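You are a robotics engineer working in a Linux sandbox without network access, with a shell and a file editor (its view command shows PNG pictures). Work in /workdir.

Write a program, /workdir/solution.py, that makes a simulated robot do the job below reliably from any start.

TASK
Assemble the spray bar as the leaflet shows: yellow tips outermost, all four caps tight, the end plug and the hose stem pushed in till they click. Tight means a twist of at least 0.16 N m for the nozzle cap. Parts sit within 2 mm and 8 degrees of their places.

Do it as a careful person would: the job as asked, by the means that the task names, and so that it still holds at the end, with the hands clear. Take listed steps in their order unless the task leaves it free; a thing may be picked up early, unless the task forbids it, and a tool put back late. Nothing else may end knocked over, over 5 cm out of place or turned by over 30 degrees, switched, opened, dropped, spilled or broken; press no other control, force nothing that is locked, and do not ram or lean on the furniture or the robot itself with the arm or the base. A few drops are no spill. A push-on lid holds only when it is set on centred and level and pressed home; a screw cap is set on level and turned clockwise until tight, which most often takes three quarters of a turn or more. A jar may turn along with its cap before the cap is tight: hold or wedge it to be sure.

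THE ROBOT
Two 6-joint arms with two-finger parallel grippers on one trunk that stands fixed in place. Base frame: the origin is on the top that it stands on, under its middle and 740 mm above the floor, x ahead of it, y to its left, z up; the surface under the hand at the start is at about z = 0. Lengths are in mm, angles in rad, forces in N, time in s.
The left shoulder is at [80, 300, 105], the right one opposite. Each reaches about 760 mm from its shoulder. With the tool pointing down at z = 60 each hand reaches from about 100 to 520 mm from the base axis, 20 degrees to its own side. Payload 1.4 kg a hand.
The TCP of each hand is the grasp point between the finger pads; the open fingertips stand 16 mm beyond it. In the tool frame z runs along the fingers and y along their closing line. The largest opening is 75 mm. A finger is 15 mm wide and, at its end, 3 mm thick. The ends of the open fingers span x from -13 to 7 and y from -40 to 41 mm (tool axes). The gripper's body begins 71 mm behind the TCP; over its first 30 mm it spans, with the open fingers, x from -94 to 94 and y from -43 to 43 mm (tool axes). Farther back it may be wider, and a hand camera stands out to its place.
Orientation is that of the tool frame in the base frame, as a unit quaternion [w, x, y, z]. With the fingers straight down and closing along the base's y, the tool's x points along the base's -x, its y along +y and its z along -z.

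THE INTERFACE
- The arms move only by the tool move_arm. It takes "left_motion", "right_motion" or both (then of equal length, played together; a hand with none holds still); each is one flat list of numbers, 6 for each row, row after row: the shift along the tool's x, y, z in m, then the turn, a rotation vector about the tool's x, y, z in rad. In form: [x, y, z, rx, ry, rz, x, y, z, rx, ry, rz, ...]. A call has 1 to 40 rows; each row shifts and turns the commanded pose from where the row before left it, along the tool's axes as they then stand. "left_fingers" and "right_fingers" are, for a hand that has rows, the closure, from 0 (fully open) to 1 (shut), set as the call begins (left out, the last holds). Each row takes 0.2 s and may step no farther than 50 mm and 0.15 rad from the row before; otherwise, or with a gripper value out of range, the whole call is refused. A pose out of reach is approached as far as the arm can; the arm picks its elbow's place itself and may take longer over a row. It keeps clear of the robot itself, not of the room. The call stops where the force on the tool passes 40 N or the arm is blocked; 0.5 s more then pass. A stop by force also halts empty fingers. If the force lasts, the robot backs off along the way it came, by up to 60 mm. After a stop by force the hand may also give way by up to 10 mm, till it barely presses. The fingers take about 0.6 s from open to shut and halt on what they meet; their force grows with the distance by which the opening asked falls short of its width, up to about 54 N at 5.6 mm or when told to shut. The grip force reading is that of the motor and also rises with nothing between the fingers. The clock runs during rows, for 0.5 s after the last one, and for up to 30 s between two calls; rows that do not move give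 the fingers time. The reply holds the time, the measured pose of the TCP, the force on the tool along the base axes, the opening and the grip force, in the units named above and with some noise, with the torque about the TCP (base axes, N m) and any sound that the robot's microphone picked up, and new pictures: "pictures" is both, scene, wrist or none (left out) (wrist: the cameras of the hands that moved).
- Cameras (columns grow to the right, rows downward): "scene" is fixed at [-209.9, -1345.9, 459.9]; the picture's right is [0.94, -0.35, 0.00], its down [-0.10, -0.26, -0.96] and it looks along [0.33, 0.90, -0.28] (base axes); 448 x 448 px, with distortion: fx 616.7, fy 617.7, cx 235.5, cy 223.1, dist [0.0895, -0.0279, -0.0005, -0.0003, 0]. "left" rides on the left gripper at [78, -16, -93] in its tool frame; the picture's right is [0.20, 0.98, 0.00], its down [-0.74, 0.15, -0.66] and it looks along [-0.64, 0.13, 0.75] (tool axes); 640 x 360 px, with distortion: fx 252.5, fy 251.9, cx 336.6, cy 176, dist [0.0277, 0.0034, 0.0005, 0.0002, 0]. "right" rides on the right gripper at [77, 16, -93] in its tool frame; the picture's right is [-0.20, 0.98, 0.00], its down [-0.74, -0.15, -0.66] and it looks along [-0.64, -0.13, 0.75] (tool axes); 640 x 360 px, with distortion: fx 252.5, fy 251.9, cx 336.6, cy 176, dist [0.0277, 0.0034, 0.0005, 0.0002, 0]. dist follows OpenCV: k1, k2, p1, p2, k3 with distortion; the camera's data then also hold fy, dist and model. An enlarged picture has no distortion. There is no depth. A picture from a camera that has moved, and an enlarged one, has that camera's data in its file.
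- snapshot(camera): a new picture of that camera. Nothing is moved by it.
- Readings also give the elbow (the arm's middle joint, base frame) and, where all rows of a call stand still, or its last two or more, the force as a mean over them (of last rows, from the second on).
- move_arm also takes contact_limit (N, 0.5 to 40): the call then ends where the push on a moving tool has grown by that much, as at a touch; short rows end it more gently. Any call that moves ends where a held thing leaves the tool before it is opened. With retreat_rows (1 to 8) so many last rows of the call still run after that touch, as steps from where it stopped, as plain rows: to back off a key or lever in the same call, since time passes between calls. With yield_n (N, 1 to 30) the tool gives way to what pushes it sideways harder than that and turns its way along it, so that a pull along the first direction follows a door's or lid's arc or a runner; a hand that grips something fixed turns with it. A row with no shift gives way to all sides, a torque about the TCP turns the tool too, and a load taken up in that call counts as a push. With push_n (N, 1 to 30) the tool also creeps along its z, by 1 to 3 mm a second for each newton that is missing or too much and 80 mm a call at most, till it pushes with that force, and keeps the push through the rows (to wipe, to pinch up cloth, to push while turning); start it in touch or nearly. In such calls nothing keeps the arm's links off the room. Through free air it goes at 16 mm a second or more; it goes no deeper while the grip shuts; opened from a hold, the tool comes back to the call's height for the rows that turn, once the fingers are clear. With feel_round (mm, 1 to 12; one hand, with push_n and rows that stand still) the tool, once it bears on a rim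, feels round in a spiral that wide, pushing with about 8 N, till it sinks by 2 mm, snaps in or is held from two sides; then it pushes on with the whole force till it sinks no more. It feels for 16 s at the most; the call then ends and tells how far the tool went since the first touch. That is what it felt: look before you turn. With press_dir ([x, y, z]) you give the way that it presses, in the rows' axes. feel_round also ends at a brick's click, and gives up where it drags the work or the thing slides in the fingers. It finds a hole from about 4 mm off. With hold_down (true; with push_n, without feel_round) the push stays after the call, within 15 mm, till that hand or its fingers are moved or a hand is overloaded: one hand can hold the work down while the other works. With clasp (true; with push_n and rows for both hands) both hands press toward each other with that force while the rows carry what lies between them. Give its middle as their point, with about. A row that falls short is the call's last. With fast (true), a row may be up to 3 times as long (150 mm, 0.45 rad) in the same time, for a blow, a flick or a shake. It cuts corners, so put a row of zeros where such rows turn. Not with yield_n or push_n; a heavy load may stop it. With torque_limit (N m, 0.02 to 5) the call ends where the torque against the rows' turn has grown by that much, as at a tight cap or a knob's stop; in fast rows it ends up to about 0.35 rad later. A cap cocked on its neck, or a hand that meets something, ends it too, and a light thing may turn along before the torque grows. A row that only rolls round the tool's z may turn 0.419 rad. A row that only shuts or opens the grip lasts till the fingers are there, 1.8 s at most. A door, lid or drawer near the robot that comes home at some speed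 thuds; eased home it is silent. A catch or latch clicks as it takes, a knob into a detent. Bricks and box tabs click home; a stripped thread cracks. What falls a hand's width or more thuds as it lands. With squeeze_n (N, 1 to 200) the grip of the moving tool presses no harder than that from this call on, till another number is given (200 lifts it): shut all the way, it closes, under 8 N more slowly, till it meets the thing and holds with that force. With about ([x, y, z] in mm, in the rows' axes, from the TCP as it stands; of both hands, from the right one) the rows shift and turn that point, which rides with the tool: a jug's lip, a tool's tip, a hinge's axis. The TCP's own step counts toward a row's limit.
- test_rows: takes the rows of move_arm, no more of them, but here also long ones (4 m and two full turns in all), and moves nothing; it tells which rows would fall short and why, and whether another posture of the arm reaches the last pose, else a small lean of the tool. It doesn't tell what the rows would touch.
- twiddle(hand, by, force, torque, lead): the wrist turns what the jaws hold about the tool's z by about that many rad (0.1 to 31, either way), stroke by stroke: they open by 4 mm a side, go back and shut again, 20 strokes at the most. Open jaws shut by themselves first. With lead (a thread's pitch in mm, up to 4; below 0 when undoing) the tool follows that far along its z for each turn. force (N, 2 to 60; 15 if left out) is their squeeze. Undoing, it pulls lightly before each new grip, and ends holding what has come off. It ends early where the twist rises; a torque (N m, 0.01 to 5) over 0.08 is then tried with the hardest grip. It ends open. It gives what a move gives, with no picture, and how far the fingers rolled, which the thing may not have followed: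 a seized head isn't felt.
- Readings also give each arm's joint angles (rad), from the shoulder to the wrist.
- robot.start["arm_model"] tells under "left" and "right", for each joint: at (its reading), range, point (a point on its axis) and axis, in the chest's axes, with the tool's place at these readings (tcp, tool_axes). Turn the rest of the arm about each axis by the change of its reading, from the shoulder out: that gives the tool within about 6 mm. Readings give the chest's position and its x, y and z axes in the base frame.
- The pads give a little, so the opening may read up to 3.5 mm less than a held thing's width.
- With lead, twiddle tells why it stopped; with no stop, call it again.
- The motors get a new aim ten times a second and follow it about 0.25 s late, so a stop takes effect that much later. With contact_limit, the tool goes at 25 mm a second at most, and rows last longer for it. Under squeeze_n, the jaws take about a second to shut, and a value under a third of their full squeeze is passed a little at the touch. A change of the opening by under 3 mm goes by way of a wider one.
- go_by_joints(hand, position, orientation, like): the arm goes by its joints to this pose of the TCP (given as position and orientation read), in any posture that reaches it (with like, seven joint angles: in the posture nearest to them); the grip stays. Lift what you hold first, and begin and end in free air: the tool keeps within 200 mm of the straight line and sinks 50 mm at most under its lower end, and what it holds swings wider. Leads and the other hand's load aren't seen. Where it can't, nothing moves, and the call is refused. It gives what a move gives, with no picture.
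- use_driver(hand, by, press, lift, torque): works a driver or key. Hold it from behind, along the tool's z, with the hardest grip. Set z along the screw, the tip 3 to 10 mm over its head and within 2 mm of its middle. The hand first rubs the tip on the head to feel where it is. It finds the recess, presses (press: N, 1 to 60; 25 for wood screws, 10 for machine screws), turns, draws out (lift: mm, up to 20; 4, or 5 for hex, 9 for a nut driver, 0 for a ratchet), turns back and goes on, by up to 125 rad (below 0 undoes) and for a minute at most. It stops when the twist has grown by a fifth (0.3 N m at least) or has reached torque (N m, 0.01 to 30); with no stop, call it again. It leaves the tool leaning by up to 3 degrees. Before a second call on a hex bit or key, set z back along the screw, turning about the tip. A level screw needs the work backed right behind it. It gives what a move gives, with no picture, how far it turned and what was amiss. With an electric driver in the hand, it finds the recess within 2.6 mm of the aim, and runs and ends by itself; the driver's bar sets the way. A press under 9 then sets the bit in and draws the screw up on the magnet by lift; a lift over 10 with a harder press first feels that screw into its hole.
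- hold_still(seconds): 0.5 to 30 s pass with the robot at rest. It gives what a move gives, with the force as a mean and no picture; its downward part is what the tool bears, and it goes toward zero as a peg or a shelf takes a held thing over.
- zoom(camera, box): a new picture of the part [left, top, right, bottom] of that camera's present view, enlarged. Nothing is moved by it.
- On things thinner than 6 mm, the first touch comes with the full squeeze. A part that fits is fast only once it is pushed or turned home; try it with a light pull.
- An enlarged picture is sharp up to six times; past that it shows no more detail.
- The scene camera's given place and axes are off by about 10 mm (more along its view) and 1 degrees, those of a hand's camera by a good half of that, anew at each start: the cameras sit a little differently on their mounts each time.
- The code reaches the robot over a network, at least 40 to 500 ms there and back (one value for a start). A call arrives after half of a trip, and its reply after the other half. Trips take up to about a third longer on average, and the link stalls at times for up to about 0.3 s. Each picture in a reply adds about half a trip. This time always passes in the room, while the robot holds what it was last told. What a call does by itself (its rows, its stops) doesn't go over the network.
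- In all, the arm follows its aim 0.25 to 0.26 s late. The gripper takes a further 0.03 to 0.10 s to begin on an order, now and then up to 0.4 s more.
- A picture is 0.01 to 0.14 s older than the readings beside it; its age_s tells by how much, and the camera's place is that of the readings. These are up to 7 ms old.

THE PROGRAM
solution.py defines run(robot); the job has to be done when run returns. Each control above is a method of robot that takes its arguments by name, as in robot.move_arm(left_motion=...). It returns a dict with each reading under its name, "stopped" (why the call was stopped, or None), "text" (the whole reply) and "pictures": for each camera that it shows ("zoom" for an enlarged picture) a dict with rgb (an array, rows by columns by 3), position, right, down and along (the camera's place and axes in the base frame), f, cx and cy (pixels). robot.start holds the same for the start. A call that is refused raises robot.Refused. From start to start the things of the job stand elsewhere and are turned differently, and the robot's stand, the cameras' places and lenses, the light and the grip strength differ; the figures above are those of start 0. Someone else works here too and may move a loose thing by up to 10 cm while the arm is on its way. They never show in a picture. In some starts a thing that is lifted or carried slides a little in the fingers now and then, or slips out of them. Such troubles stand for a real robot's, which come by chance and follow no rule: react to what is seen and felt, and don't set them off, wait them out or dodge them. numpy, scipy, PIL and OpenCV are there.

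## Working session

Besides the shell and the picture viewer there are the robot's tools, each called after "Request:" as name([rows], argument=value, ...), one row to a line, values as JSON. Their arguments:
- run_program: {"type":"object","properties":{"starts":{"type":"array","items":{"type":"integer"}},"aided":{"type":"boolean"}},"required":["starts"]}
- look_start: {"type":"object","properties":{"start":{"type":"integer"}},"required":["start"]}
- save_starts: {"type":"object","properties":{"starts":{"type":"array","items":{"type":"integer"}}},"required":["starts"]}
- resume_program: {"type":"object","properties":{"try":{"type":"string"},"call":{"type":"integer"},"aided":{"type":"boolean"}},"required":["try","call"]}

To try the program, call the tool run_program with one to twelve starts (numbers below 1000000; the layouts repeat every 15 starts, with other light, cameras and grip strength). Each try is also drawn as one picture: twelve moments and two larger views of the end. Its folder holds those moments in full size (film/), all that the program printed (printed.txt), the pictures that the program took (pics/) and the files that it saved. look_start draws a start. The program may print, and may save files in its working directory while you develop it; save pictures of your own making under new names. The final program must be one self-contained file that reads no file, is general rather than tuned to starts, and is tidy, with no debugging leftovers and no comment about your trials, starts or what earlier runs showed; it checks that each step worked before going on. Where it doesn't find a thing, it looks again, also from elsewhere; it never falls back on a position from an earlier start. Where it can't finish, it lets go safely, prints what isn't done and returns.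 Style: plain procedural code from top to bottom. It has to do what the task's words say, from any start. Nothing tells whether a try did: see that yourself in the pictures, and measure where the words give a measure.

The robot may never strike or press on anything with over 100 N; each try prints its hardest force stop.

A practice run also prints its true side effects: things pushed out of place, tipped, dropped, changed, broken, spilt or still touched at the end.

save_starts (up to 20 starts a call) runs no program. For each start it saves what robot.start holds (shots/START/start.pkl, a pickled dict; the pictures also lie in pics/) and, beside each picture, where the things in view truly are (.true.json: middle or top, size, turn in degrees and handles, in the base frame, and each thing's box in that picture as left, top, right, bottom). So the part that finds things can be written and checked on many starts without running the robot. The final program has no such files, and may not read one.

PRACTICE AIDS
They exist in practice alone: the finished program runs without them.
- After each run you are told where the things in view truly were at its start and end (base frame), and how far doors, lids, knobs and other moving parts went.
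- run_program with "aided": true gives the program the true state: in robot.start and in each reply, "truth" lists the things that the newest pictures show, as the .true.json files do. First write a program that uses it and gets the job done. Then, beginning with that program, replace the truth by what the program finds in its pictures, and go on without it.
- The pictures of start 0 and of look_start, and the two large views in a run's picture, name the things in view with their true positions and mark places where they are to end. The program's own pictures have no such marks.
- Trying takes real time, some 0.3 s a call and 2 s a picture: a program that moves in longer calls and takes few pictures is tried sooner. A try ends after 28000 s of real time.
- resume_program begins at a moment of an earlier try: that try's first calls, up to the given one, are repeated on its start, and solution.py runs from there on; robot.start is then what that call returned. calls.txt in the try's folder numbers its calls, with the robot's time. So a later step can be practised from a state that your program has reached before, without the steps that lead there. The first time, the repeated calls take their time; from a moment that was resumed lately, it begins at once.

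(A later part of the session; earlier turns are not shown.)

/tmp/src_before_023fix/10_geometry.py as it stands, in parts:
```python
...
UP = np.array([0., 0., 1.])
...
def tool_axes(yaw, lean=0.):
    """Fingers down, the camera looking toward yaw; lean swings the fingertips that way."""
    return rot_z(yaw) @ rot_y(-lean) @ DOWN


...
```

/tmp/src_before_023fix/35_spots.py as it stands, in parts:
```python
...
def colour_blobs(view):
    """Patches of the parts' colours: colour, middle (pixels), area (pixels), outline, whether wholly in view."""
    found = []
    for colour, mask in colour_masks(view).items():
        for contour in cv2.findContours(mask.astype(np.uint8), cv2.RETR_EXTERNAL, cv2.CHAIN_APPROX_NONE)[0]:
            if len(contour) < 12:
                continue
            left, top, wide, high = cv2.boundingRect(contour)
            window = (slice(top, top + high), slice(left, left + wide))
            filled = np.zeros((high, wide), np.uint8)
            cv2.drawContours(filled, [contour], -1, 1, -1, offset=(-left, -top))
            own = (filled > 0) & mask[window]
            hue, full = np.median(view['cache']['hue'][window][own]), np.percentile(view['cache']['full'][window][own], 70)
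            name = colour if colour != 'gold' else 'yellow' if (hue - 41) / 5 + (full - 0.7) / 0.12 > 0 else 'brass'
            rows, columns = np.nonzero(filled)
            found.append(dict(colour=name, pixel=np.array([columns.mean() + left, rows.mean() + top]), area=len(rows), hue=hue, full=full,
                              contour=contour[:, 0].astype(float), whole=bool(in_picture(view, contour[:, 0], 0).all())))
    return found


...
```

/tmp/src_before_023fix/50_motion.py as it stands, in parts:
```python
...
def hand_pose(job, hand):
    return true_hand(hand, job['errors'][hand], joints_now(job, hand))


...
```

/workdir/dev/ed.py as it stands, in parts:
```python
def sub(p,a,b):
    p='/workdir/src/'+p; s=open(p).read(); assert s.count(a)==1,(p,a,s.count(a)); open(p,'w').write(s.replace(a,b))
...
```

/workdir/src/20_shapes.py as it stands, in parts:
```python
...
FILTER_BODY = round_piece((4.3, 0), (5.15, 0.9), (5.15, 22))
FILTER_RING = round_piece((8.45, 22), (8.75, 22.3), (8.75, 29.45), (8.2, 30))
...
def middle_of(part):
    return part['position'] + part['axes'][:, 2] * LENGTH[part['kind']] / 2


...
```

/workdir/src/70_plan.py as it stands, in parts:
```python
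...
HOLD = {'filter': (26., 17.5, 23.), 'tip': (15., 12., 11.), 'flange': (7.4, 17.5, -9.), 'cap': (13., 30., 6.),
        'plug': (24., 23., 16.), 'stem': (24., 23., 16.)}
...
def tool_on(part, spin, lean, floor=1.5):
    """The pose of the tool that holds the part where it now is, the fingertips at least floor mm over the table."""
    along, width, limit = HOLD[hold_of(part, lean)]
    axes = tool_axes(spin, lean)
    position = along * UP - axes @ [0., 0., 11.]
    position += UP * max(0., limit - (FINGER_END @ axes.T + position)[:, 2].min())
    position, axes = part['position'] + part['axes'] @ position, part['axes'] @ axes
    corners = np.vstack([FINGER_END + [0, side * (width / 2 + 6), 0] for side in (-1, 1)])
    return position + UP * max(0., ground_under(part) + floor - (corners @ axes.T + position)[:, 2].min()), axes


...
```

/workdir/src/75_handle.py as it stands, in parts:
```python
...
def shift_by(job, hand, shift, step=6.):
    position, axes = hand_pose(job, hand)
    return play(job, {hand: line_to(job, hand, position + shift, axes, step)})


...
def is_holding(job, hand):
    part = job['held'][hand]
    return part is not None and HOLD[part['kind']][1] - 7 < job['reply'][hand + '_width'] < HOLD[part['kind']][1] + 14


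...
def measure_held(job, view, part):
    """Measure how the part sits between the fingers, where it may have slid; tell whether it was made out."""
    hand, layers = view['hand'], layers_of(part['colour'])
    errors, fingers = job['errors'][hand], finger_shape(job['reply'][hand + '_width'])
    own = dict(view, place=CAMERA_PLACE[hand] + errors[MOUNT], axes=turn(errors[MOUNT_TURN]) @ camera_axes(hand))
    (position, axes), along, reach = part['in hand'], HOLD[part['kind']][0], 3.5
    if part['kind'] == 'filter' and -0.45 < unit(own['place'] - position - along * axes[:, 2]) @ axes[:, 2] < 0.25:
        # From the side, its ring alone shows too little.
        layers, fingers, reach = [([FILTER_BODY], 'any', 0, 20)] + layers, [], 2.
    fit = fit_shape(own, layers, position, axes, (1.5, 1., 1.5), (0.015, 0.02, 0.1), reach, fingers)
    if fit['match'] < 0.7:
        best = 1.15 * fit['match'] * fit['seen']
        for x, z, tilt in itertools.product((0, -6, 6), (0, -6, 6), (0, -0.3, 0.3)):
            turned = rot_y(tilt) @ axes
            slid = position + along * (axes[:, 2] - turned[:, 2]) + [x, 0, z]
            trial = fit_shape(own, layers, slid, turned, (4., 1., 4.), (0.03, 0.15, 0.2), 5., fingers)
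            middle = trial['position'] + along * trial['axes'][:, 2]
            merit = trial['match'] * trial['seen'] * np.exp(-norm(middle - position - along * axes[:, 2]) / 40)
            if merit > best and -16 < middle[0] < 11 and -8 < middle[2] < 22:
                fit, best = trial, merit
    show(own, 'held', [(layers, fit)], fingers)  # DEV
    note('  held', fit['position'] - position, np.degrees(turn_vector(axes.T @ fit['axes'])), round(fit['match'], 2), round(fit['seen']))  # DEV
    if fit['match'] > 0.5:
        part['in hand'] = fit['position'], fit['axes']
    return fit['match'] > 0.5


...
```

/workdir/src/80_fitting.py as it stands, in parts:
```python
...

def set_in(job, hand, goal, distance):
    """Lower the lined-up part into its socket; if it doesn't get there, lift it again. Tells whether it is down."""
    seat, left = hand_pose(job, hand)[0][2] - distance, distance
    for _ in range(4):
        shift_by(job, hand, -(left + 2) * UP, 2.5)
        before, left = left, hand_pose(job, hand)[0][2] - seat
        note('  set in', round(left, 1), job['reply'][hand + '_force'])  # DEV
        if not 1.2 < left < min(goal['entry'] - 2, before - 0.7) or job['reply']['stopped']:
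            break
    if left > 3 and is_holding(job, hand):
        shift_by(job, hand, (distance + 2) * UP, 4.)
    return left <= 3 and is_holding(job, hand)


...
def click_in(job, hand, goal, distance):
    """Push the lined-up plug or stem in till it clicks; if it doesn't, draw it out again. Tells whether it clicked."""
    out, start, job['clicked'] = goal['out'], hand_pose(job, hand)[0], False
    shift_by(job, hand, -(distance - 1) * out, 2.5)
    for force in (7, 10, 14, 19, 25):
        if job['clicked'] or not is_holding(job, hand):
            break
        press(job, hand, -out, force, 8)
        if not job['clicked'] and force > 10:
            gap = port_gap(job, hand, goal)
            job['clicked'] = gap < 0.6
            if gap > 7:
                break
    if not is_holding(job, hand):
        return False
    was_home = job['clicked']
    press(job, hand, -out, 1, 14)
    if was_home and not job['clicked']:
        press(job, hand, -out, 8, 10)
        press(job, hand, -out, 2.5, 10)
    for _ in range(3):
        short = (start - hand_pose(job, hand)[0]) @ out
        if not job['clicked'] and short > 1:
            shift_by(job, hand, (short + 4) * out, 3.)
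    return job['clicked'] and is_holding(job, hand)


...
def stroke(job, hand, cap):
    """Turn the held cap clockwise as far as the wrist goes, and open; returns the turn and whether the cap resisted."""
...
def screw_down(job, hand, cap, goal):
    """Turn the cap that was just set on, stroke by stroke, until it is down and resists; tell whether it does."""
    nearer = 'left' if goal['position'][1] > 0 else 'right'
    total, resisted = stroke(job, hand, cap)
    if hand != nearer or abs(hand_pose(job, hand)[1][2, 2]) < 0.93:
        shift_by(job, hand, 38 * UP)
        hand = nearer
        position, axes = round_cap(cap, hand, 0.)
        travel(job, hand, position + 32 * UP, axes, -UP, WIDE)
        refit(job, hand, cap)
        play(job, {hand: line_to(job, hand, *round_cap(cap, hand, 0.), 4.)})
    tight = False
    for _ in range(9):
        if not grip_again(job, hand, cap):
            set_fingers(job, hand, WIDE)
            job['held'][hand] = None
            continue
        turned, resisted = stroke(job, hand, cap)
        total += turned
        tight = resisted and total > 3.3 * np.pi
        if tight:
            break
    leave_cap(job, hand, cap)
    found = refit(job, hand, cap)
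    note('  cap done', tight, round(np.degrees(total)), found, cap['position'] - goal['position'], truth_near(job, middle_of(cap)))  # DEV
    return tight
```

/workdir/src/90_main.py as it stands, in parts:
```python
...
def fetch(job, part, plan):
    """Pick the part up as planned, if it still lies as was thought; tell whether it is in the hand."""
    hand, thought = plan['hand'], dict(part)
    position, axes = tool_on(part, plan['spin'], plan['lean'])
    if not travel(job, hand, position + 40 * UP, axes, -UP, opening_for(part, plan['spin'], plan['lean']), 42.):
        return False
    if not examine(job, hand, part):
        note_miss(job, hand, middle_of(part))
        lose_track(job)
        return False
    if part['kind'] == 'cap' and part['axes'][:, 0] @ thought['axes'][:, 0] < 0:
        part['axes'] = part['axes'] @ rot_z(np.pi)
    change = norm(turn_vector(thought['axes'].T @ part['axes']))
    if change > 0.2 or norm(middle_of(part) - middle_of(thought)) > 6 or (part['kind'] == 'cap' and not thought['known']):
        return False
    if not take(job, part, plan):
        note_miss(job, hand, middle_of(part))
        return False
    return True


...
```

```bash
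cd /workdir; rm -rf /tmp/src_before_025; cp -r src /tmp/src_before_025; cat dev/ed.py; cat > /tmp/p.py <<'E'
exec(open('dev/ed.py').read())
sub('75_handle.py',"""        # From the side, its ring alone shows too little.
        layers, fingers, reach = [([FILTER_BODY], 'any', 0, 20)] + layers, [], 2.
""","""        # From the side, its ring alone shows too little; both pieces look slimmer, and their ends lie in shade.
        layers = [([FILTER_BODY * [0.95, 0.95, 1]], 'any', 2, 20), ([FILTER_RING * [0.97, 0.97, 1]], 'green', 22.5, 30)]
        fingers, reach, enough = [], 3., 0.55
""")
sub('75_handle.py',"(position, axes), along, reach = part['in hand'], HOLD[part['kind']][0], 3.5","(position, axes), along, reach, enough = part['in hand'], HOLD[part['kind']][0], 3.5, 0.7")
sub('75_handle.py',"    if fit['match'] < 0.7:\n        best","    if fit['match'] < enough:\n        best")
sub('90_main.py',"middle_of(thought)) > 6 or","middle_of(thought)) > 9 or")
sub('70_plan.py',"""    axes = tool_axes(spin, lean)
    position = along * UP - axes @ [0., 0., 11.]
""","""    if part['kind'] == 'filter' and abs(lean) > 0.9:
        limit -= 1.5    # leaning fingers need more of its narrow ring; it drops the rest of the way by itself
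    axes = tool_axes(spin, lean)
    position = along * UP - axes @ [0., 0., 11.]
""")
sub('80_fitting.py',"""def set_in(job, hand, goal, distance):
    \"\"\"Lower the lined-up part into its socket; if it doesn't get there, lift it again. Tells whether it is down.\"\"\"
    seat, left = hand_pose(job, hand)[0][2] - distance, distance
    for _ in range(4):
        shift_by(job, hand, -(left + 2) * UP, 2.5)
        before, left = left, hand_pose(job, hand)[0][2] - seat
""","""def draw_back(job, hand, start, out):
    \"\"\"Draw the held part out until the hand is level with where it started.\"\"\"
    for _ in range(3):
        short = (start - hand_pose(job, hand)[0]) @ out
        if short > 1 and is_holding(job, hand):
            shift_by(job, hand, (short + 4) * out, 3.)


def set_in(job, hand, goal, distance):
    \"\"\"Lower the lined-up part into its socket; if it doesn't get there, lift it again. Tells whether it is down.\"\"\"
    start, left = hand_pose(job, hand)[0], distance
    for _ in range(4):
        shift_by(job, hand, -(left + 2) * UP, 2.5)
        before, left = left, distance - start[2] + hand_pose(job, hand)[0][2]
""")
sub('80_fitting.py',"""    if left > 3 and is_holding(job, hand):
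        shift_by(job, hand, (distance + 2) * UP, 4.)
    return left <= 3 and""","""    if left > 3:
        draw_back(job, hand, start, UP)
    return left <= 3 and""")
sub('80_fitting.py',"""    for _ in range(3):
        short = (start - hand_pose(job, hand)[0]) @ out
        if not job['clicked'] and short > 1:
            shift_by(job, hand, (short + 4) * out, 3.)
    return job['clicked']""","""    if not job['clicked']:
        draw_back(job, hand, start, out)
    return job['clicked']""")
sub('80_fitting.py',"""    total, resisted = stroke(job, hand, cap)""","""    total = stroke(job, hand, cap)[0]""")
sub('35_spots.py',", area=len(rows), hue=hue, full=full,",", area=len(rows),")
E
python /tmp/p.py; cat dev/full.py; dev/build.sh dev/full.py; cat dev/d.py
```

```text
def sub(p,a,b):
    p='/workdir/src/'+p; s=open(p).read(); assert s.count(a)==1,(p,a,s.count(a)); open(p,'w').write(s.replace(a,b))
def between(p,a,b,new):
    p='/workdir/src/'+p; s=open(p).read(); i=s.index(a); j=s.index(b,i) if b else len(s); open(p,'w').write(s[:i]+new+s[j:])

2144 solution.py
import sys,glob,re
for a in sys.argv[1:]:
  for d in sorted(glob.glob('/workdir/runs/'+a)):
    print('=====',d.split('/')[-1]); N=open(d+'/notes.txt').read().split('\n'); plan=None; ex=None; out=[]
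    for l in N:
        l=re.sub(r'array\(|\s+(?=\])|(?<=\[)\s+','',l); l=re.sub(r'\s+',' ',l).replace('])',']').replace('., ',',').replace(', ',',')
        odd=False
        if 'PLAN' in l: plan=l; ex=None; odd=bool(re.search(r",None,|\((9|\d\d)\.\d,'",l)); 
        if 'examined' in l: ex=l
        if re.search('MISS|LOST|NOT|laid|left the|thud|pop|crack|blocked|force on|reach|cap done False|regrip False|seated False|Refus|REFUSED|WARN',l): odd=True
        m=re.search(r'set in (\S+)',l)
        if m and float(m.group(1))>3: odd=True
        m=re.search(r' held \[(.*?)\] \[(.*?)\] (\S+)',l)
        if m and (max(abs(float(x)) for x in m.group(1).split())>3 or max(abs(float(x)) for x in m.group(2).split()[:2])>4 or float(m.group(3))<0.6): odd=True
        if 'press 14' in l: odd=True
        if odd:
            if plan and plan!=l: out.append(plan)
            if ex: out.append(ex)
            plan=ex=None; out.append(l)
    lim=int(__import__('os').environ.get('N',40))
    print('\n'.join(x[:170] for x in out[:lim]))
    if len(out)>lim: print('...',len(out)-lim,'more')
```

Request:
run_program(starts=[40,41,42,43,44,46,47,48,49,50,52,54], aided=true)

```text
start 40: the program ran to its end; ended at 1041 s after 479 calls; force stops 0; side effects: none; picture: runs/025_start40/film.png
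truly, at the start (base frame, mm): tip filter middle [263.0, -86.0, 15.0], turned -14.0 degrees; spray tip middle [263.0, 259.0, 11.0], turned 22.0 degrees; tip filter middle [271.0, 57.0, 15.0], turned 143.0 degrees; spray tip middle [389.0, -174.0, 11.0], turned -161.0 degrees; tip filter middle [219.0, 350.0, 15.0], turned -42.0 degrees; spray tip middle [412.0, 147.0, 11.0], turned -125.0 degrees; tip filter middle [161.0, -163.0, 15.0], turned -129.0 degrees; spray tip middle [118.0, -5.0, 11.0], turned -155.0 degrees; nozzle cap middle [197.0, 423.0, 11.0], turned 15.0 degrees; nozzle cap middle [422.0, 212.0, 11.0], turned 3.0 degrees; nozzle cap middle [427.0, -4.0, 11.0], turned 106.0 degrees; nozzle cap middle [322.0, -325.0, 11.0], turned 158.0 degrees; end plug middle [279.0, 329.0, 10.0], turned -124.0 degrees; spray bar leaflet middle [611.0, 84.0, 133.0], turned -90.0 degrees; clogged screen middle [410.0, -640.0, 25.0], turned -90.0 degrees
truly, at the end (base frame, mm): tip filter middle [340.0, 1.0, 69.0], turned 62.0 degrees; spray tip middle [340.0, 157.0, 89.0], turned 7.0 degrees; tip filter middle [340.0, 79.0, 69.0], turned -173.0 degrees; spray tip middle [340.0, 1.0, 89.0], turned -57.0 degrees; spray tip middle [340.0, 80.0, 89.0], turned -80.0 degrees; tip filter middle [340.0, -77.0, 69.0], turned -85.0 degrees; spray tip middle [340.0, -77.0, 89.0], turned -139.0 degrees; nozzle cap middle [340.0, 157.0, 79.0], turned 30.0 degrees; nozzle cap middle [340.0, 79.0, 79.0], turned -113.0 degrees; nozzle cap middle [340.0, 1.0, 79.0], turned 48.0 degrees; nozzle cap middle [340.0, -77.0, 79.0], turned -89.0 degrees; end plug middle [340.0, 210.0, 40.0], turned 180.0 degrees; hose stem middle [340.0, -139.0, 40.0], turned 0.0 degrees; clear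 strainer dome middle [230.0, -660.0, 29.0], turned -90.0 degrees; blue ring nut middle [320.0, -640.0, 9.0], turned -90.0 degrees; clogged screen middle [410.0, -640.0, 25.0], turned -90.0 degrees
The spray bar is assembled.

start 41: the program ran to its end; ended at 1328 s after 594 calls; force stops 0; side effects: none; picture: runs/025_start41/film.png
truly, at the start (base frame, mm): tip filter middle [272.0, 323.0, 15.0], turned 14.0 degrees; spray tip middle [146.0, 304.0, 11.0], turned 169.0 degrees; tip filter middle [39.0, 583.0, 15.0], turned 95.0 degrees; tip filter middle [270.0, 361.0, 15.0], turned -118.0 degrees; spray tip middle [164.0, 0.0, 11.0], turned -44.0 degrees; tip filter middle [291.0, 150.0, 15.0], turned -106.0 degrees; spray tip middle [255.0, 258.0, 11.0], turned -157.0 degrees; nozzle cap middle [96.0, 631.0, 11.0], turned -12.0 degrees; nozzle cap middle [347.0, 529.0, 11.0], turned -127.0 degrees; nozzle cap middle [67.0, 110.0, 11.0], turned -45.0 degrees; nozzle cap middle [450.0, 34.0, 11.0], turned -67.0 degrees; end plug middle [458.0, 631.0, 10.0], turned -116.0 degrees; hose stem middle [365.0, 76.0, 10.0], turned 146.0 degrees; clogged screen middle [410.0, -340.0, 25.0], turned -90.0 degrees; blue ring nut middle [320.0, -340.0, 9.0], turned -90.0 degrees; spray bar leaflet middle [580.0, 347.0, 133.0], turned -80.0 degrees
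truly, at the end (base frame, mm): tip filter middle [340.0, 301.0, 69.0], turned -62.0 degrees; spray tip middle [340.0, 457.0, 89.0], turned 34.0 degrees; spray tip middle [340.0, 379.0, 89.0], turned -159.0 degrees; spray tip middle [339.0, 301.0, 89.0], turned 136.0 degrees; tip filter middle [340.0, 223.0, 69.0], turned -57.0 degrees; spray tip middle [340.0, 223.0, 89.0], turned 143.0 degrees; nozzle cap middle [340.0, 457.0, 79.0], turned -165.0 degrees; nozzle cap middle [340.0, 379.0, 79.0], turned -73.0 degrees; nozzle cap middle [340.0, 301.0, 79.0], turned 59.0 degrees; nozzle cap middle [340.0, 223.0, 79.0], turned -60.0 degrees; end plug middle [340.0, 510.0, 40.0], turned 0.0 degrees; hose stem middle [340.0, 161.0, 40.0], turned 178.0 degrees; clean screen middle [230.0, -630.0, 25.0], turned -90.0 degrees; clear strainer dome middle [230.0, -360.0, 29.0], turned -90.0 degrees; blue ring nut middle [320.0, -340.0, 9.0], turned -90.0 degrees; red scrap tray middle [370.0, -690.0, 18.0], turned -90.0 degrees
The spray bar is assembled.

start 42: the program ran to its end; ended at 1453 s after 552 calls; force stops 0; side effects: none; picture: runs/025_start42/film.png
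truly, at the start (base frame, mm): tip filter middle [282.0, 205.0, 15.0], turned -30.0 degrees; spray tip middle [229.0, -93.0, 15.0], turned -100.0 degrees; tip filter middle [274.0, 151.0, 15.0], turned -1.0 degrees; spray tip middle [138.0, -21.0, 11.0], turned 13.0 degrees; tip filter middle [165.0, 46.0, 15.0], turned -36.0 degrees; spray tip middle [402.0, 64.0, 11.0], turned -60.0 degrees; tip filter middle [454.0, -49.0, 15.0], turned 133.0 degrees; spray tip middle [161.0, 250.0, 11.0], turned -22.0 degrees; nozzle cap middle [435.0, 326.0, 11.0], turned -106.0 degrees; nozzle cap middle [440.0, 135.0, 11.0], turned 101.0 degrees; nozzle cap middle [94.0, -115.0, 11.0], turned 40.0 degrees; nozzle cap middle [312.0, -189.0, 11.0], turned -147.0 degrees; end plug middle [355.0, 340.0, 10.0], turned -130.0 degrees; hose stem middle [315.0, -64.0, 10.0], turned 168.0 degrees; clogged screen middle [410.0, -540.0, 25.0], turned -90.0 degrees; spray bar leaflet middle [603.0, 121.0, 133.0], turned -88.0 degrees
truly, at the end (base frame, mm): tip filter middle [340.0, 179.0, 69.0], turned 19.0 degrees; spray tip middle [340.0, 23.0, 89.0], turned -85.0 degrees; tip filter middle [340.0, 257.0, 69.0], turned 103.0 degrees; spray tip middle [341.0, 101.0, 89.0], turned 74.0 degrees; tip filter middle [340.0, 101.0, 69.0], turned 98.0 degrees; spray tip middle [340.0, 179.0, 89.0], turned 17.0 degrees; tip filter middle [340.0, 23.0, 69.0], turned 162.0 degrees; spray tip middle [340.0, 257.0, 89.0], turned -7.0 degrees; nozzle cap middle [340.0, 257.0, 79.0], turned 120.0 degrees; nozzle cap middle [340.0, 179.0, 79.0], turned 122.0 degrees; nozzle cap middle [340.0, 101.0, 79.0], turned 168.0 degrees; nozzle cap middle [340.0, 23.0, 79.0], turned -88.0 degrees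; end plug middle [340.0, 310.0, 40.0], turned 180.0 degrees; hose stem middle [340.0, -39.0, 40.0], turned 179.0 degrees; clear strainer dome middle [230.0, -560.0, 29.0], turned -90.0 degrees; blue ring nut middle [320.0, -540.0, 9.0], turned -90.0 degrees
The spray bar is assembled.

start 43: the program ran to its end; ended at 1635 s after 572 calls; force stops 0; side effects: none; picture: runs/025_start43/film.png
truly, at the start (base frame, mm): tip filter middle [249.0, 230.0, 15.0], turned 128.0 degrees; spray tip middle [250.0, 34.0, 11.0], turned 143.0 degrees; tip filter middle [318.0, -131.0, 21.0], turned -137.0 degrees; spray tip middle [283.0, -90.0, 11.0], turned 69.0 degrees; tip filter middle [280.0, -203.0, 15.0], turned -91.0 degrees; spray tip middle [165.0, -345.0, 11.0], turned -158.0 degrees; tip filter middle [313.0, 11.0, 15.0], turned 157.0 degrees; spray tip middle [441.0, -335.0, 11.0], turned 58.0 degrees; nozzle cap middle [320.0, 151.0, 11.0], turned 48.0 degrees; nozzle cap middle [369.0, 31.0, 11.0], turned -109.0 degrees; nozzle cap middle [278.0, -397.0, 11.0], turned -99.0 degrees; nozzle cap middle [127.0, -531.0, 11.0], turned 147.0 degrees; end plug middle [416.0, 160.0, 10.0], turned -79.0 degrees; hose stem middle [413.0, -416.0, 10.0], turned 135.0 degrees; spray bar leaflet middle [579.0, -75.0, 133.0], turned -94.0 degrees
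truly, at the end (base frame, mm): tip filter middle [340.0, -43.0, 69.0], turned 68.0 degrees; spray tip middle [340.0, -43.0, 89.0], turned 81.0 degrees; tip filter middle [340.0, -277.0, 69.0], turned -152.0 degrees; spray tip middle [340.0, -121.0, 89.0], turned -4.0 degrees; spray tip middle [339.0, -199.0, 89.0], turned 52.0 degrees; tip filter middle [340.0, -121.0, 69.0], turned -6.0 degrees; spray tip middle [339.0, -277.0, 89.0], turned 177.0 degrees; nozzle cap middle [340.0, -43.0, 79.0], turned -45.0 degrees; nozzle cap middle [340.0, -121.0, 79.0], turned -35.0 degrees; nozzle cap middle [340.0, -199.0, 79.0], turned -120.0 degrees; nozzle cap middle [340.0, -277.0, 79.0], turned -144.0 degrees; end plug middle [340.0, 10.0, 40.0], turned 180.0 degrees; hose stem middle [340.0, -339.0, 40.0], turned 179.0 degrees; clear strainer dome middle [230.0, -860.0, 29.0], turned -90.0 degrees; clogged screen middle [410.0, -840.0, 25.0], turned -90.0 degrees
The spray bar is assembled.

start 44: the program ran to its end; ended at 1232 s after 473 calls; force stops 0; side effects: none; picture: runs/025_start44/film.png
truly, at the start (base frame, mm): tip filter middle [274.0, -138.0, 15.0], turned 85.0 degrees; spray tip middle [293.0, -267.0, 11.0], turned 64.0 degrees; tip filter middle [415.0, -338.0, 15.0], turned -112.0 degrees; spray tip middle [473.0, -197.0, 11.0], turned -117.0 degrees; tip filter middle [406.0, -11.0, 15.0], turned -160.0 degrees; tip filter middle [412.0, -192.0, 15.0], turned 108.0 degrees; spray tip middle [396.0, -381.0, 11.0], turned 156.0 degrees; nozzle cap middle [452.0, -77.0, 11.0], turned -89.0 degrees; nozzle cap middle [240.0, 111.0, 11.0], turned 146.0 degrees; nozzle cap middle [171.0, -479.0, 11.0], turned -6.0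 degrees; nozzle cap middle [392.0, -465.0, 11.0], turned -16.0 degrees; end plug middle [423.0, 66.0, 10.0], turned -146.0 degrees; hose stem middle [351.0, -547.0, 10.0], turned 124.0 degrees; spray bar leaflet middle [604.0, -208.0, 133.0], turned -90.0 degrees
truly, at the end (base frame, mm): tip filter middle [340.0, -171.0, 69.0], turned 25.0 degrees; spray tip middle [340.0, -171.0, 89.0], turned -116.0 degrees; tip filter middle [340.0, -93.0, 69.0], turned -143.0 degrees; tip filter middle [340.0, -249.0, 69.0], turned 108.0 degrees; nozzle cap middle [340.0, -171.0, 79.0], turned -149.0 degrees; nozzle cap middle [340.0, -93.0, 79.0], turned 62.0 degrees; nozzle cap middle [340.0, -327.0, 79.0], turned 43.0 degrees; nozzle cap middle [340.0, -249.0, 79.0], turned 29.0 degrees; end plug middle [340.0, -40.0, 40.0], turned 177.0 degrees; hose stem middle [340.0, -389.0, 40.0], turned 0.0 degrees; clear strainer dome middle [230.0, -910.0, 29.0], turned -90.0 degrees; clogged screen middle [410.0, -890.0, 25.0], turned -90.0 degrees
The spray bar is assembled.

start 46: the program ran to its end; ended at 1321 s after 470 calls; force stops 0; side effects: none; picture: runs/025_start46/film.png
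truly, at the start (base frame, mm): tip filter middle [73.0, 42.0, 15.0], turned 158.0 degrees; spray tip middle [197.0, -638.0, 11.0], turned 121.0 degrees; tip filter middle [148.0, -98.0, 15.0], turned 42.0 degrees; tip filter middle [167.0, -220.0, 15.0], turned 161.0 degrees; spray tip middle [435.0, -458.0, 11.0], turned -99.0 degrees; tip filter middle [137.0, 26.0, 15.0], turned 61.0 degrees; nozzle cap middle [264.0, -109.0, 11.0], turned 123.0 degrees; nozzle cap middle [420.0, -145.0, 11.0], turned -117.0 degrees; nozzle cap middle [433.0, -379.0, 11.0], turned -11.0 degrees; nozzle cap middle [396.0, -509.0, 11.0], turned 155.0 degrees; end plug middle [334.0, -21.0, 10.0], turned -111.0 degrees; spray bar leaflet middle [582.0, -248.0, 133.0], turned -88.0 degrees
truly, at the end (base frame, mm): tip filter middle [340.0, -143.0, 69.0], turned 127.0 degrees; spray tip middle [340.0, -377.0, 89.0], turned -163.0 degrees; tip filter middle [340.0, -299.0, 69.0], turned 41.0 degrees; spray tip middle [340.0, -221.0, 89.0], turned -98.0 degrees; spray tip middle [340.0, -299.0, 89.0], turned -95.0 degrees; tip filter middle [340.0, -221.0, 69.0], turned -44.0 degrees; spray tip middle [340.0, -142.0, 89.0], turned 155.0 degrees; nozzle cap middle [340.0, -143.0, 79.0], turned -179.0 degrees; nozzle cap middle [340.0, -221.0, 79.0], turned 106.0 degrees; nozzle cap middle [340.0, -299.0, 79.0], turned -59.0 degrees; nozzle cap middle [340.0, -377.0, 79.0], turned 146.0 degrees; end plug middle [340.0, -90.0, 40.0], turned 176.0 degrees; hose stem middle [340.0, -439.0, 40.0], turned 0.0 degrees; spray bar leaflet middle [582.0, -248.0, 133.0], turned -88.0 degrees
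The spray bar is assembled.

start 47: the program ran to its end; ended at 1347 s after 504 calls; force stops 0; side effects: none; picture: runs/025_start47/film.png
truly, at the start (base frame, mm): tip filter middle [286.0, 68.0, 15.0], turned 149.0 degrees; spray tip middle [338.0, -462.0, 11.0], turned 30.0 degrees; tip filter middle [167.0, -126.0, 15.0], turned 161.0 degrees; spray tip middle [151.0, -210.0, 11.0], turned -129.0 degrees; tip filter middle [368.0, 144.0, 15.0], turned -34.0 degrees; spray tip middle [138.0, -254.0, 11.0], turned -58.0 degrees; tip filter middle [270.0, -250.0, 15.0], turned -134.0 degrees; spray tip middle [280.0, -86.0, 11.0], turned -69.0 degrees; nozzle cap middle [275.0, -142.0, 11.0], turned 82.0 degrees; nozzle cap middle [101.0, -502.0, 11.0], turned -12.0 degrees; nozzle cap middle [269.0, -342.0, 11.0], turned 139.0 degrees; end plug middle [403.0, 8.0, 10.0], turned -105.0 degrees; hose stem middle [332.0, -389.0, 10.0], turned 118.0 degrees; spray bar leaflet middle [566.0, -284.0, 133.0], turned -86.0 degrees
truly, at the end (base frame, mm): tip filter middle [340.0, -121.0, 69.0], turned 139.0 degrees; tip filter middle [340.0, -199.0, 69.0], turned 12.0 degrees; tip filter middle [340.0, -43.0, 69.0], turned -48.0 degrees; spray tip middle [340.0, -43.0, 89.0], turned 97.0 degrees; nozzle cap middle [340.0, -121.0, 79.0], turned -161.0 degrees; nozzle cap middle [340.0, -43.0, 79.0], turned 77.0 degrees; end plug middle [340.0, 10.0, 40.0], turned 180.0 degrees; hose stem middle [340.0, -339.0, 40.0], turned 3.0 degrees; blue ring nut middle [320.0, -840.0, 9.0], turned -90.0 degrees; clear strainer dome middle [230.0, -860.0, 29.0], turned -90.0 degrees; clogged screen middle [410.0, -840.0, 25.0], turned -90.0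 degrees; spray bar leaflet middle [566.0, -284.0, 133.0], turned -86.0 degrees
The spray bar is assembled.

start 48: the program ran to its end; ended at 1446 s after 590 calls; force stops 0; side effects: none; picture: runs/025_start48/film.png
truly, at the start (base frame, mm): tip filter middle [307.0, 187.0, 15.0], turned -111.0 degrees; spray tip middle [155.0, 0.0, 11.0], turned 143.0 degrees; tip filter middle [366.0, 112.0, 15.0], turned -59.0 degrees; spray tip middle [277.0, -343.0, 11.0], turned 54.0 degrees; tip filter middle [434.0, -47.0, 15.0], turned -170.0 degrees; spray tip middle [417.0, -137.0, 11.0], turned -57.0 degrees; tip filter middle [7.0, 184.0, 15.0], turned 146.0 degrees; nozzle cap middle [399.0, 166.0, 11.0], turned 71.0 degrees; nozzle cap middle [149.0, 138.0, 11.0], turned 148.0 degrees; nozzle cap middle [423.0, -244.0, 11.0], turned -74.0 degrees; nozzle cap middle [282.0, -52.0, 11.0], turned -47.0 degrees; end plug middle [305.0, 105.0, 10.0], turned -119.0 degrees; hose stem middle [323.0, -269.0, 10.0], turned 178.0 degrees; spray bar leaflet middle [589.0, -100.0, 133.0], turned -90.0 degrees
truly, at the end (base frame, mm): tip filter middle [340.0, 57.0, 69.0], turned -67.0 degrees; spray tip middle [340.0, 57.0, 89.0], turned -67.0 degrees; spray tip middle [340.0, -99.0, 89.0], turned 84.0 degrees; tip filter middle [340.0, -177.0, 69.0], turned 160.0 degrees; spray tip middle [340.0, -21.0, 89.0], turned -12.0 degrees; tip filter middle [340.0, -21.0, 69.0], turned 160.0 degrees; spray tip middle [340.0, -177.0, 89.0], turned -40.0 degrees; nozzle cap middle [340.0, 57.0, 79.0], turned 154.0 degrees; nozzle cap middle [340.0, -21.0, 79.0], turned 64.0 degrees; nozzle cap middle [340.0, -177.0, 79.0], turned 16.0 degrees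; nozzle cap middle [340.0, -99.0, 79.0], turned -32.0 degrees; end plug middle [340.0, 110.0, 40.0], turned 0.0 degrees; hose stem middle [340.0, -239.0, 40.0], turned 0.0 degrees; clear strainer dome middle [230.0, -760.0, 29.0], turned -90.0 degrees; blue ring nut middle [320.0, -740.0, 9.0], turned -90.0 degrees; clogged screen middle [410.0, -740.0, 25.0], turned -90.0 degrees
The spray bar is assembled.

start 49: the program did not end by itself; ended at 676 s after 318 calls; force stops 0; side effects: none; picture: runs/025_start49/film.png
truly, at the start (base frame, mm): tip filter middle [31.0, 142.0, 15.0], turned 98.0 degrees; spray tip middle [305.0, -327.0, 11.0], turned -24.0 degrees; tip filter middle [182.0, 211.0, 15.0], turned -135.0 degrees; spray tip middle [377.0, -441.0, 11.0], turned -117.0 degrees; tip filter middle [457.0, -209.0, 15.0], turned 18.0 degrees; spray tip middle [449.0, -25.0, 11.0], turned -124.0 degrees; tip filter middle [81.0, -152.0, 15.0], turned 41.0 degrees; spray tip middle [404.0, -28.0, 11.0], turned -78.0 degrees; nozzle cap middle [253.0, 241.0, 11.0], turned 157.0 degrees; nozzle cap middle [103.0, -65.0, 11.0], turned -102.0 degrees; nozzle cap middle [247.0, -432.0, 11.0], turned -81.0 degrees; nozzle cap middle [383.0, -297.0, 11.0], turned -55.0 degrees; end plug middle [382.0, 258.0, 10.0], turned -97.0 degrees; hose stem middle [434.0, -331.0, 10.0], turned 142.0 degrees; spray bar leaflet middle [595.0, -92.0, 133.0], turned -87.0 degrees
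truly, at the end (base frame, mm): tip filter middle [340.0, -21.0, 69.0], turned 68.0 degrees; spray tip middle [305.0, -327.0, 11.0], turned -24.0 degrees; tip filter middle [340.0, 57.0, 69.0], turned -180.0 degrees; spray tip middle [377.0, -441.0, 11.0], turned -117.0 degrees; tip filter middle [340.0, -177.0, 69.0], turned -28.0 degrees; spray tip middle [449.0, -25.0, 11.0], turned -124.0 degrees; tip filter middle [352.0, -89.0, 69.0], turned -90.0 degrees; spray tip middle [404.0, -28.0, 11.0], turned -78.0 degrees; nozzle cap middle [253.0, 241.0, 11.0], turned 157.0 degrees; nozzle cap middle [103.0, -65.0, 11.0], turned -102.0 degrees; nozzle cap middle [247.0, -432.0, 11.0], turned -81.0 degrees; nozzle cap middle [383.0, -297.0, 11.0], turned -55.0 degrees; end plug middle [382.0, 258.0, 10.0], turned -97.0 degrees; hose stem middle [434.0, -331.0, 10.0], turned 142.0 degrees; clear strainer dome middle [230.0, -760.0, 29.0], turned -90.0 degrees; blue ring nut middle [320.0, -740.0, 9.0], turned -90.0 degrees

start 50: the program ran to its end; ended at 2579 s after 779 calls; force stops 0; side effects: none; picture: runs/025_start50/film.png
truly, at the start (base frame, mm): tip filter middle [283.0, -178.0, 15.0], turned 16.0 degrees; spray tip middle [466.0, -374.0, 11.0], turned 168.0 degrees; tip filter middle [301.0, 173.0, 15.0], turned -90.0 degrees; spray tip middle [188.0, -450.0, 11.0], turned 45.0 degrees; tip filter middle [142.0, 15.0, 15.0], turned -43.0 degrees; spray tip middle [75.0, -456.0, 11.0], turned 68.0 degrees; tip filter middle [160.0, -29.0, 15.0], turned 101.0 degrees; spray tip middle [421.0, -500.0, 11.0], turned -72.0 degrees; nozzle cap middle [234.0, 248.0, 11.0], turned -126.0 degrees; nozzle cap middle [452.0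, -49.0, 11.0], turned 178.0 degrees; nozzle cap middle [379.0, -430.0, 11.0], turned -93.0 degrees; nozzle cap middle [440.0, -126.0, 11.0], turned 109.0 degrees; end plug middle [464.0, 121.0, 10.0], turned -116.0 degrees; hose stem middle [290.0, -477.0, 10.0], turned 118.0 degrees; spray bar leaflet middle [606.0, -246.0, 133.0], turned -88.0 degrees
truly, at the end (base frame, mm): tip filter middle [340.0, -277.0, 69.0], turned -120.0 degrees; spray tip middle [340.0, -43.0, 89.0], turned -146.0 degrees; tip filter middle [340.0, -43.0, 69.0], turned -106.0 degrees; spray tip middle [340.0, -121.0, 89.0], turned -149.0 degrees; tip filter middle [340.0, -199.0, 69.0], turned 110.0 degrees; spray tip middle [340.0, -199.0, 89.0], turned -51.0 degrees; tip filter middle [340.0, -121.0, 69.0], turned 24.0 degrees; spray tip middle [340.0, -278.0, 89.0], turned -106.0 degrees; nozzle cap middle [340.0, -43.0, 79.0], turned 126.0 degrees; nozzle cap middle [340.0, -121.0, 79.0], turned -56.0 degrees; nozzle cap middle [340.0, -277.0, 79.0], turned 1.0 degrees; nozzle cap middle [340.0, -199.0, 79.0], turned -160.0 degrees; end plug middle [340.0, 10.0, 40.0], turned 180.0 degrees; hose stem middle [340.0, -339.0, 40.0], turned 0.0 degrees; clear strainer dome middle [230.0, -860.0, 29.0], turned -90.0 degrees; clogged screen middle [410.0, -840.0, 25.0], turned -90.0 degrees
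The spray bar is assembled.

start 52: the program ran to its end; ended at 1088 s after 492 calls; force stops 0; side effects: none; picture: runs/025_start52/film.png
truly, at the start (base frame, mm): tip filter middle [463.0, -80.0, 15.0], turned -7.0 degrees; spray tip middle [430.0, -232.0, 11.0], turned 43.0 degrees; tip filter middle [274.0, -59.0, 15.0], turned -130.0 degrees; spray tip middle [248.0, 107.0, 11.0], turned 116.0 degrees; tip filter middle [127.0, -110.0, 15.0], turned -11.0 degrees; spray tip middle [293.0, -123.0, 11.0], turned -55.0 degrees; tip filter middle [122.0, 49.0, 15.0], turned -163.0 degrees; spray tip middle [61.0, -151.0, 11.0], turned 108.0 degrees; nozzle cap middle [462.0, 285.0, 11.0], turned -74.0 degrees; nozzle cap middle [163.0, -37.0, 11.0], turned 130.0 degrees; end plug middle [242.0, 258.0, 10.0], turned -88.0 degrees; hose stem middle [510.0, -279.0, 10.0], turned 162.0 degrees; spray bar leaflet middle [610.0, -17.0, 133.0], turned -92.0 degrees
truly, at the end (base frame, mm): tip filter middle [340.0, -21.0, 69.0], turned -22.0 degrees; spray tip middle [340.0, -177.0, 89.0], turned -151.0 degrees; tip filter middle [340.0, -177.0, 69.0], turned 153.0 degrees; spray tip middle [340.0, -21.0, 89.0], turned -124.0 degrees; tip filter middle [340.0, -99.0, 69.0], turned -9.0 degrees; spray tip middle [340.0, -99.0, 89.0], turned 50.0 degrees; tip filter middle [340.0, 57.0, 69.0], turned -133.0 degrees; spray tip middle [340.0, 57.0, 89.0], turned 33.0 degrees; nozzle cap middle [340.0, 57.0, 79.0], turned -60.0 degrees; nozzle cap middle [340.0, -21.0, 79.0], turned 76.0 degrees; nozzle cap middle [340.0, -99.0, 79.0], turned 76.0 degrees; nozzle cap middle [340.0, -177.0, 79.0], turned 45.0 degrees; end plug middle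 [340.0, 110.0, 40.0], turned 179.0 degrees; hose stem middle [340.0, -239.0, 40.0], turned 176.0 degrees; clear strainer dome middle [230.0, -760.0, 29.0], turned -90.0 degrees; blue ring nut middle [320.0, -740.0, 9.0], turned -90.0 degrees
The spray bar is assembled.

start 54: the program ran to its end; ended at 2069 s after 941 calls; force stops 0; side effects: none; picture: runs/025_start54/film.png
truly, at the start (base frame, mm): tip filter middle [296.0, 340.0, 15.0], turned 38.0 degrees; spray tip middle [311.0, -222.0, 11.0], turned -155.0 degrees; tip filter middle [278.0, 49.0, 15.0], turned -75.0 degrees; spray tip middle [291.0, 114.0, 11.0], turned 89.0 degrees; tip filter middle [117.0, -112.0, 15.0], turned 105.0 degrees; spray tip middle [129.0, -377.0, 11.0], turned 17.0 degrees; tip filter middle [417.0, 165.0, 15.0], turned 38.0 degrees; spray tip middle [379.0, -335.0, 11.0], turned -128.0 degrees; nozzle cap middle [216.0, 242.0, 11.0], turned 22.0 degrees; nozzle cap middle [395.0, 112.0, 11.0], turned 81.0 degrees; nozzle cap middle [158.0, -452.0, 11.0], turned 18.0 degrees; nozzle cap middle [115.0, -39.0, 11.0], turned -108.0 degrees; end plug middle [303.0, 192.0, 10.0], turned -124.0 degrees; hose stem middle [360.0, -251.0, 10.0], turned 119.0 degrees; spray bar leaflet middle [595.0, 48.0, 133.0], turned -87.0 degrees
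truly, at the end (base frame, mm): tip filter middle [340.0, 57.0, 69.0], turned -7.0 degrees; spray tip middle [340.0, 57.0, 89.0], turned -125.0 degrees; tip filter middle [340.0, -177.0, 69.0], turned 21.0 degrees; spray tip middle [340.0, -21.0, 89.0], turned -15.0 degrees; tip filter middle [340.0, -99.0, 69.0], turned 150.0 degrees; spray tip middle [340.0, -99.0, 89.0], turned 31.0 degrees; tip filter middle [340.0, -21.0, 69.0], turned 103.0 degrees; spray tip middle [340.0, -177.0, 89.0], turned -9.0 degrees; nozzle cap middle [340.0, 57.0, 79.0], turned -15.0 degrees; nozzle cap middle [340.0, -21.0, 82.0], turned 94.0 degrees; nozzle cap middle [340.0, -177.0, 79.0], turned -157.0 degrees; nozzle cap middle [340.0, -99.0, 79.0], turned -133.0 degrees; end plug middle [303.0, 192.0, 10.0], turned -124.0 degrees; hose stem middle [360.0, -251.0, 10.0], turned 119.0 degrees; clear strainer dome middle [230.0, -760.0, 29.0], turned -90.0 degrees; blue ring nut middle [320.0, -740.0, 9.0], turned -90.0 degrees
Not done: orange plug at orange; blue stem at blue; cap at 2 is not sure to be home
```

```bash
cd /workdir; ls runs/025_start49 | grep -v dbg_; tail -5 runs/025_start49/printed.txt; tail -3 runs/025_start49/calls.txt | cut -c1-300; N=60 python dev/d.py 025_start49
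```

```text
calls.txt
film
film.png
notes.txt
pics
printed.txt
solution.py
316 666.7 s move_arm
317 670.9 s move_arm
318 675.8 s move_arm
===== 025_start49
131 PLAN green [78.5 -151.6 0.] [0. 0. 1.] (3.7,'right',0.52,0.15,1,[337. ,-97.3,54.]) 7.4
134 examined None []
134 MISS
134 LOST None
182 PLAN green [175.2 -171.3 5.] [-1. 0.2 0.2] (8.7,'left',0.0,0.82,1,[337. ,-97.3,54.]) 9.7
185 REFUSED [139.9 -164.7 59.4] [-1.7 0.8 1.4 1. 1. 1.7]
226 PLAN green [175.2 -171.3 5.] [-1. 0.2 0.2] (8.5,'right',3.14,-1.25,None,[297.4,-247.2,5.1]) 31.4
229 examined ([175.4,-171.8,5.3],[-1. ,0.2,0.2],1.0) [('filter',[162,-170,7],81)]
242 laid down [298. -247.4 5.] [-0.5 -0.9 0.2]
245 PLAN green [297.4 -249.1 4.] [-0.5 -0.9 0.2] (9.4,'right',0.0,0.82,1,[337. ,-97.3,54.]) 1.2
248 examined ([297.5,-249.3,4.1],[-0.5,-0.9,0.2],0.93) [('filter',[293,-264,7],81)]
266 set in 9.1 [1.5,0.7,1.6]
270 MISS
277 seated False [0. 0. 0.] [('filter',[352,-89,69],0)]
277 NOT SEATED
277 LOST None
```

```bash
cd /workdir; N=70 python dev/d.py 025_start54
```

```text
===== 025_start54
66 PLAN green [277.7 47.5 0.] [0. 0. 1.] (3.3,'right',2.88,0.15,1,[339.7,-101.2,54.]) 5.1
71 examined None []
71 MISS
71 LOST None
366 PLAN green [247.6 -64. 5.2] [-0.1 1. 0.2] (11.0,'left',3.14,-1.51,None,[122.6,127.2,5.1]) 153.7
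369 examined ([247.6,-64.6,6.1],[-0.1,1. ,0.2],1.0) [('filter',[246,-49,7],81)]
382 laid down [122.3 126.7 7.4] [0.5 0.9 0.2]
446 PLAN green [122.3 126.7 7.4] [0.5 0.9 0.2] (6.5,'right',3.14,1.56,None,[290. ,-285.2,5.1]) 34.9
507 PLAN green [125. 129.1 6.6] [0.5 0.8 0.2] (6.6,'right',0.0,1.56,None,[290. ,-285.2,5.1]) 30.3
510 examined ([124.9,129. ,6.9],[0.5,0.8,0.2],0.81) [('filter',[131,143,7],81)]
524 laid down [288.9 -284.4 4.5] [-0. -1. 0.2]
765 PLAN black [394.2 107.5 -3.3] [0. -0. 1.] (2.9,'left',3.14,0.45,2,[340.3,-23.2,73.5]) 2.0
768 examined ([395.6,106.9,-3.1],[0,-0,1.],0.93) [('le cap',[395,112,11],0)]
791 >> ['left hand out of reach,approached as far as the arm can: row 8 (row 8: joint 4 at its end (1 is at the shoulder); short by 10.0 m']
795 >> ['right hand out of reach,approached as far as the arm can: row 6 (row 6: the arm would meet the other arm; short by 3.0 mm and 0.0']
796 >> ['right hand out of reach,approached as far as the arm can: row 1 (row 1: the arm would meet the other arm; short by 18.0 mm and 0.']
798 >> ['right hand out of reach,approached as far as the arm can: row 3 (row 3: the arm would meet the other arm; short by 4.0 mm and 0.0']
800 >> ['right hand out of reach,approached as far as the arm can: row 4 (row 4: the arm would meet the other arm; short by 3.0 mm and 0.0']
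804 >> ['right hand out of reach,approached as far as the arm can: row 1 (row 1: the arm would meet the other arm; short by 18.0 mm and 0.']
806 >> ['right hand out of reach,approached as far as the arm can: row 5 (row 5: the arm would meet the other arm; short by 3.0 mm and 0.0']
808 >> ['right hand out of reach,approached as far as the arm can: row 4 (row 4: the arm would meet the other arm; short by 3.0 mm and 0.0']
812 >> ['right hand out of reach,approached as far as the arm can: row 1 (row 1: the arm would meet the other arm; short by 16.0 mm and 0.']
814 >> ['right hand out of reach,approached as far as the arm can: row 2 (row 2: the arm would meet the other arm; short by 3.0 mm and 0.0']
820 >> ['right hand out of reach,approached as far as the arm can: row 1 (row 1: the arm would meet the other arm; short by 16.0 mm and 0.']
822 >> ['right hand out of reach,approached as far as the arm can: row 1 (row 1: the arm would meet the other arm; short by 3.0 mm and 0.0']
824 >> ['right hand out of reach,approached as far as the arm can: row 6 (row 6: the arm would meet the other arm; short by 3.0 mm and 0.0']
829 >> ['right hand out of reach,approached as far as the arm can: row 11 (row 11: the arm would meet the other arm; short by 1.0 mm and 0']
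831 >> ['right hand out of reach,approached as far as the arm can: row 1 (row 1: the arm would meet the other arm; short by 1.0 mm and 0.1']
833 >> ['right hand out of reach,approached as far as the arm can: row 1 (row 1: the arm would meet the other arm; short by 0.0 mm and 0.1']
838 >> ['right hand out of reach,approached as far as the arm can: row 10 (row 10: the arm would meet the other arm; short by 1.0 mm and 0']
840 >> ['right hand out of reach,approached as far as the arm can: row 1 (row 1: the arm would meet the other arm; short by 1.0 mm and 0.1']
842 >> ['right hand out of reach,approached as far as the arm can: row 1 (row 1: the arm would meet the other arm; short by 0.0 mm and 0.1']
847 >> ['right hand out of reach,approached as far as the arm can: row 10 (row 10: the arm would meet the other arm; short by 1.0 mm and 0']
849 >> ['right hand out of reach,approached as far as the arm can: row 1 (row 1: the arm would meet the other arm; short by 1.0 mm and 0.0']
851 >> ['right hand out of reach,approached as far as the arm can: row 1 (row 1: the arm would meet the other arm; short by 0.0 mm and 0.0']
861 >> ['right hand out of reach,approached as far as the arm can: row 10 (row 10: the arm would meet the other arm; short by 1.0 mm and 0']
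866 >> ['right hand out of reach,approached as far as the arm can: row 10 (row 10: the arm would meet the other arm; short by 1.0 mm and 0']
868 cap done False 435 True [-0.1 1.6 -4.2] [('ay tip',[340,-21,89],0),('filter',[340,-21,69],0),('le cap',[340,-21,82],0)]
```

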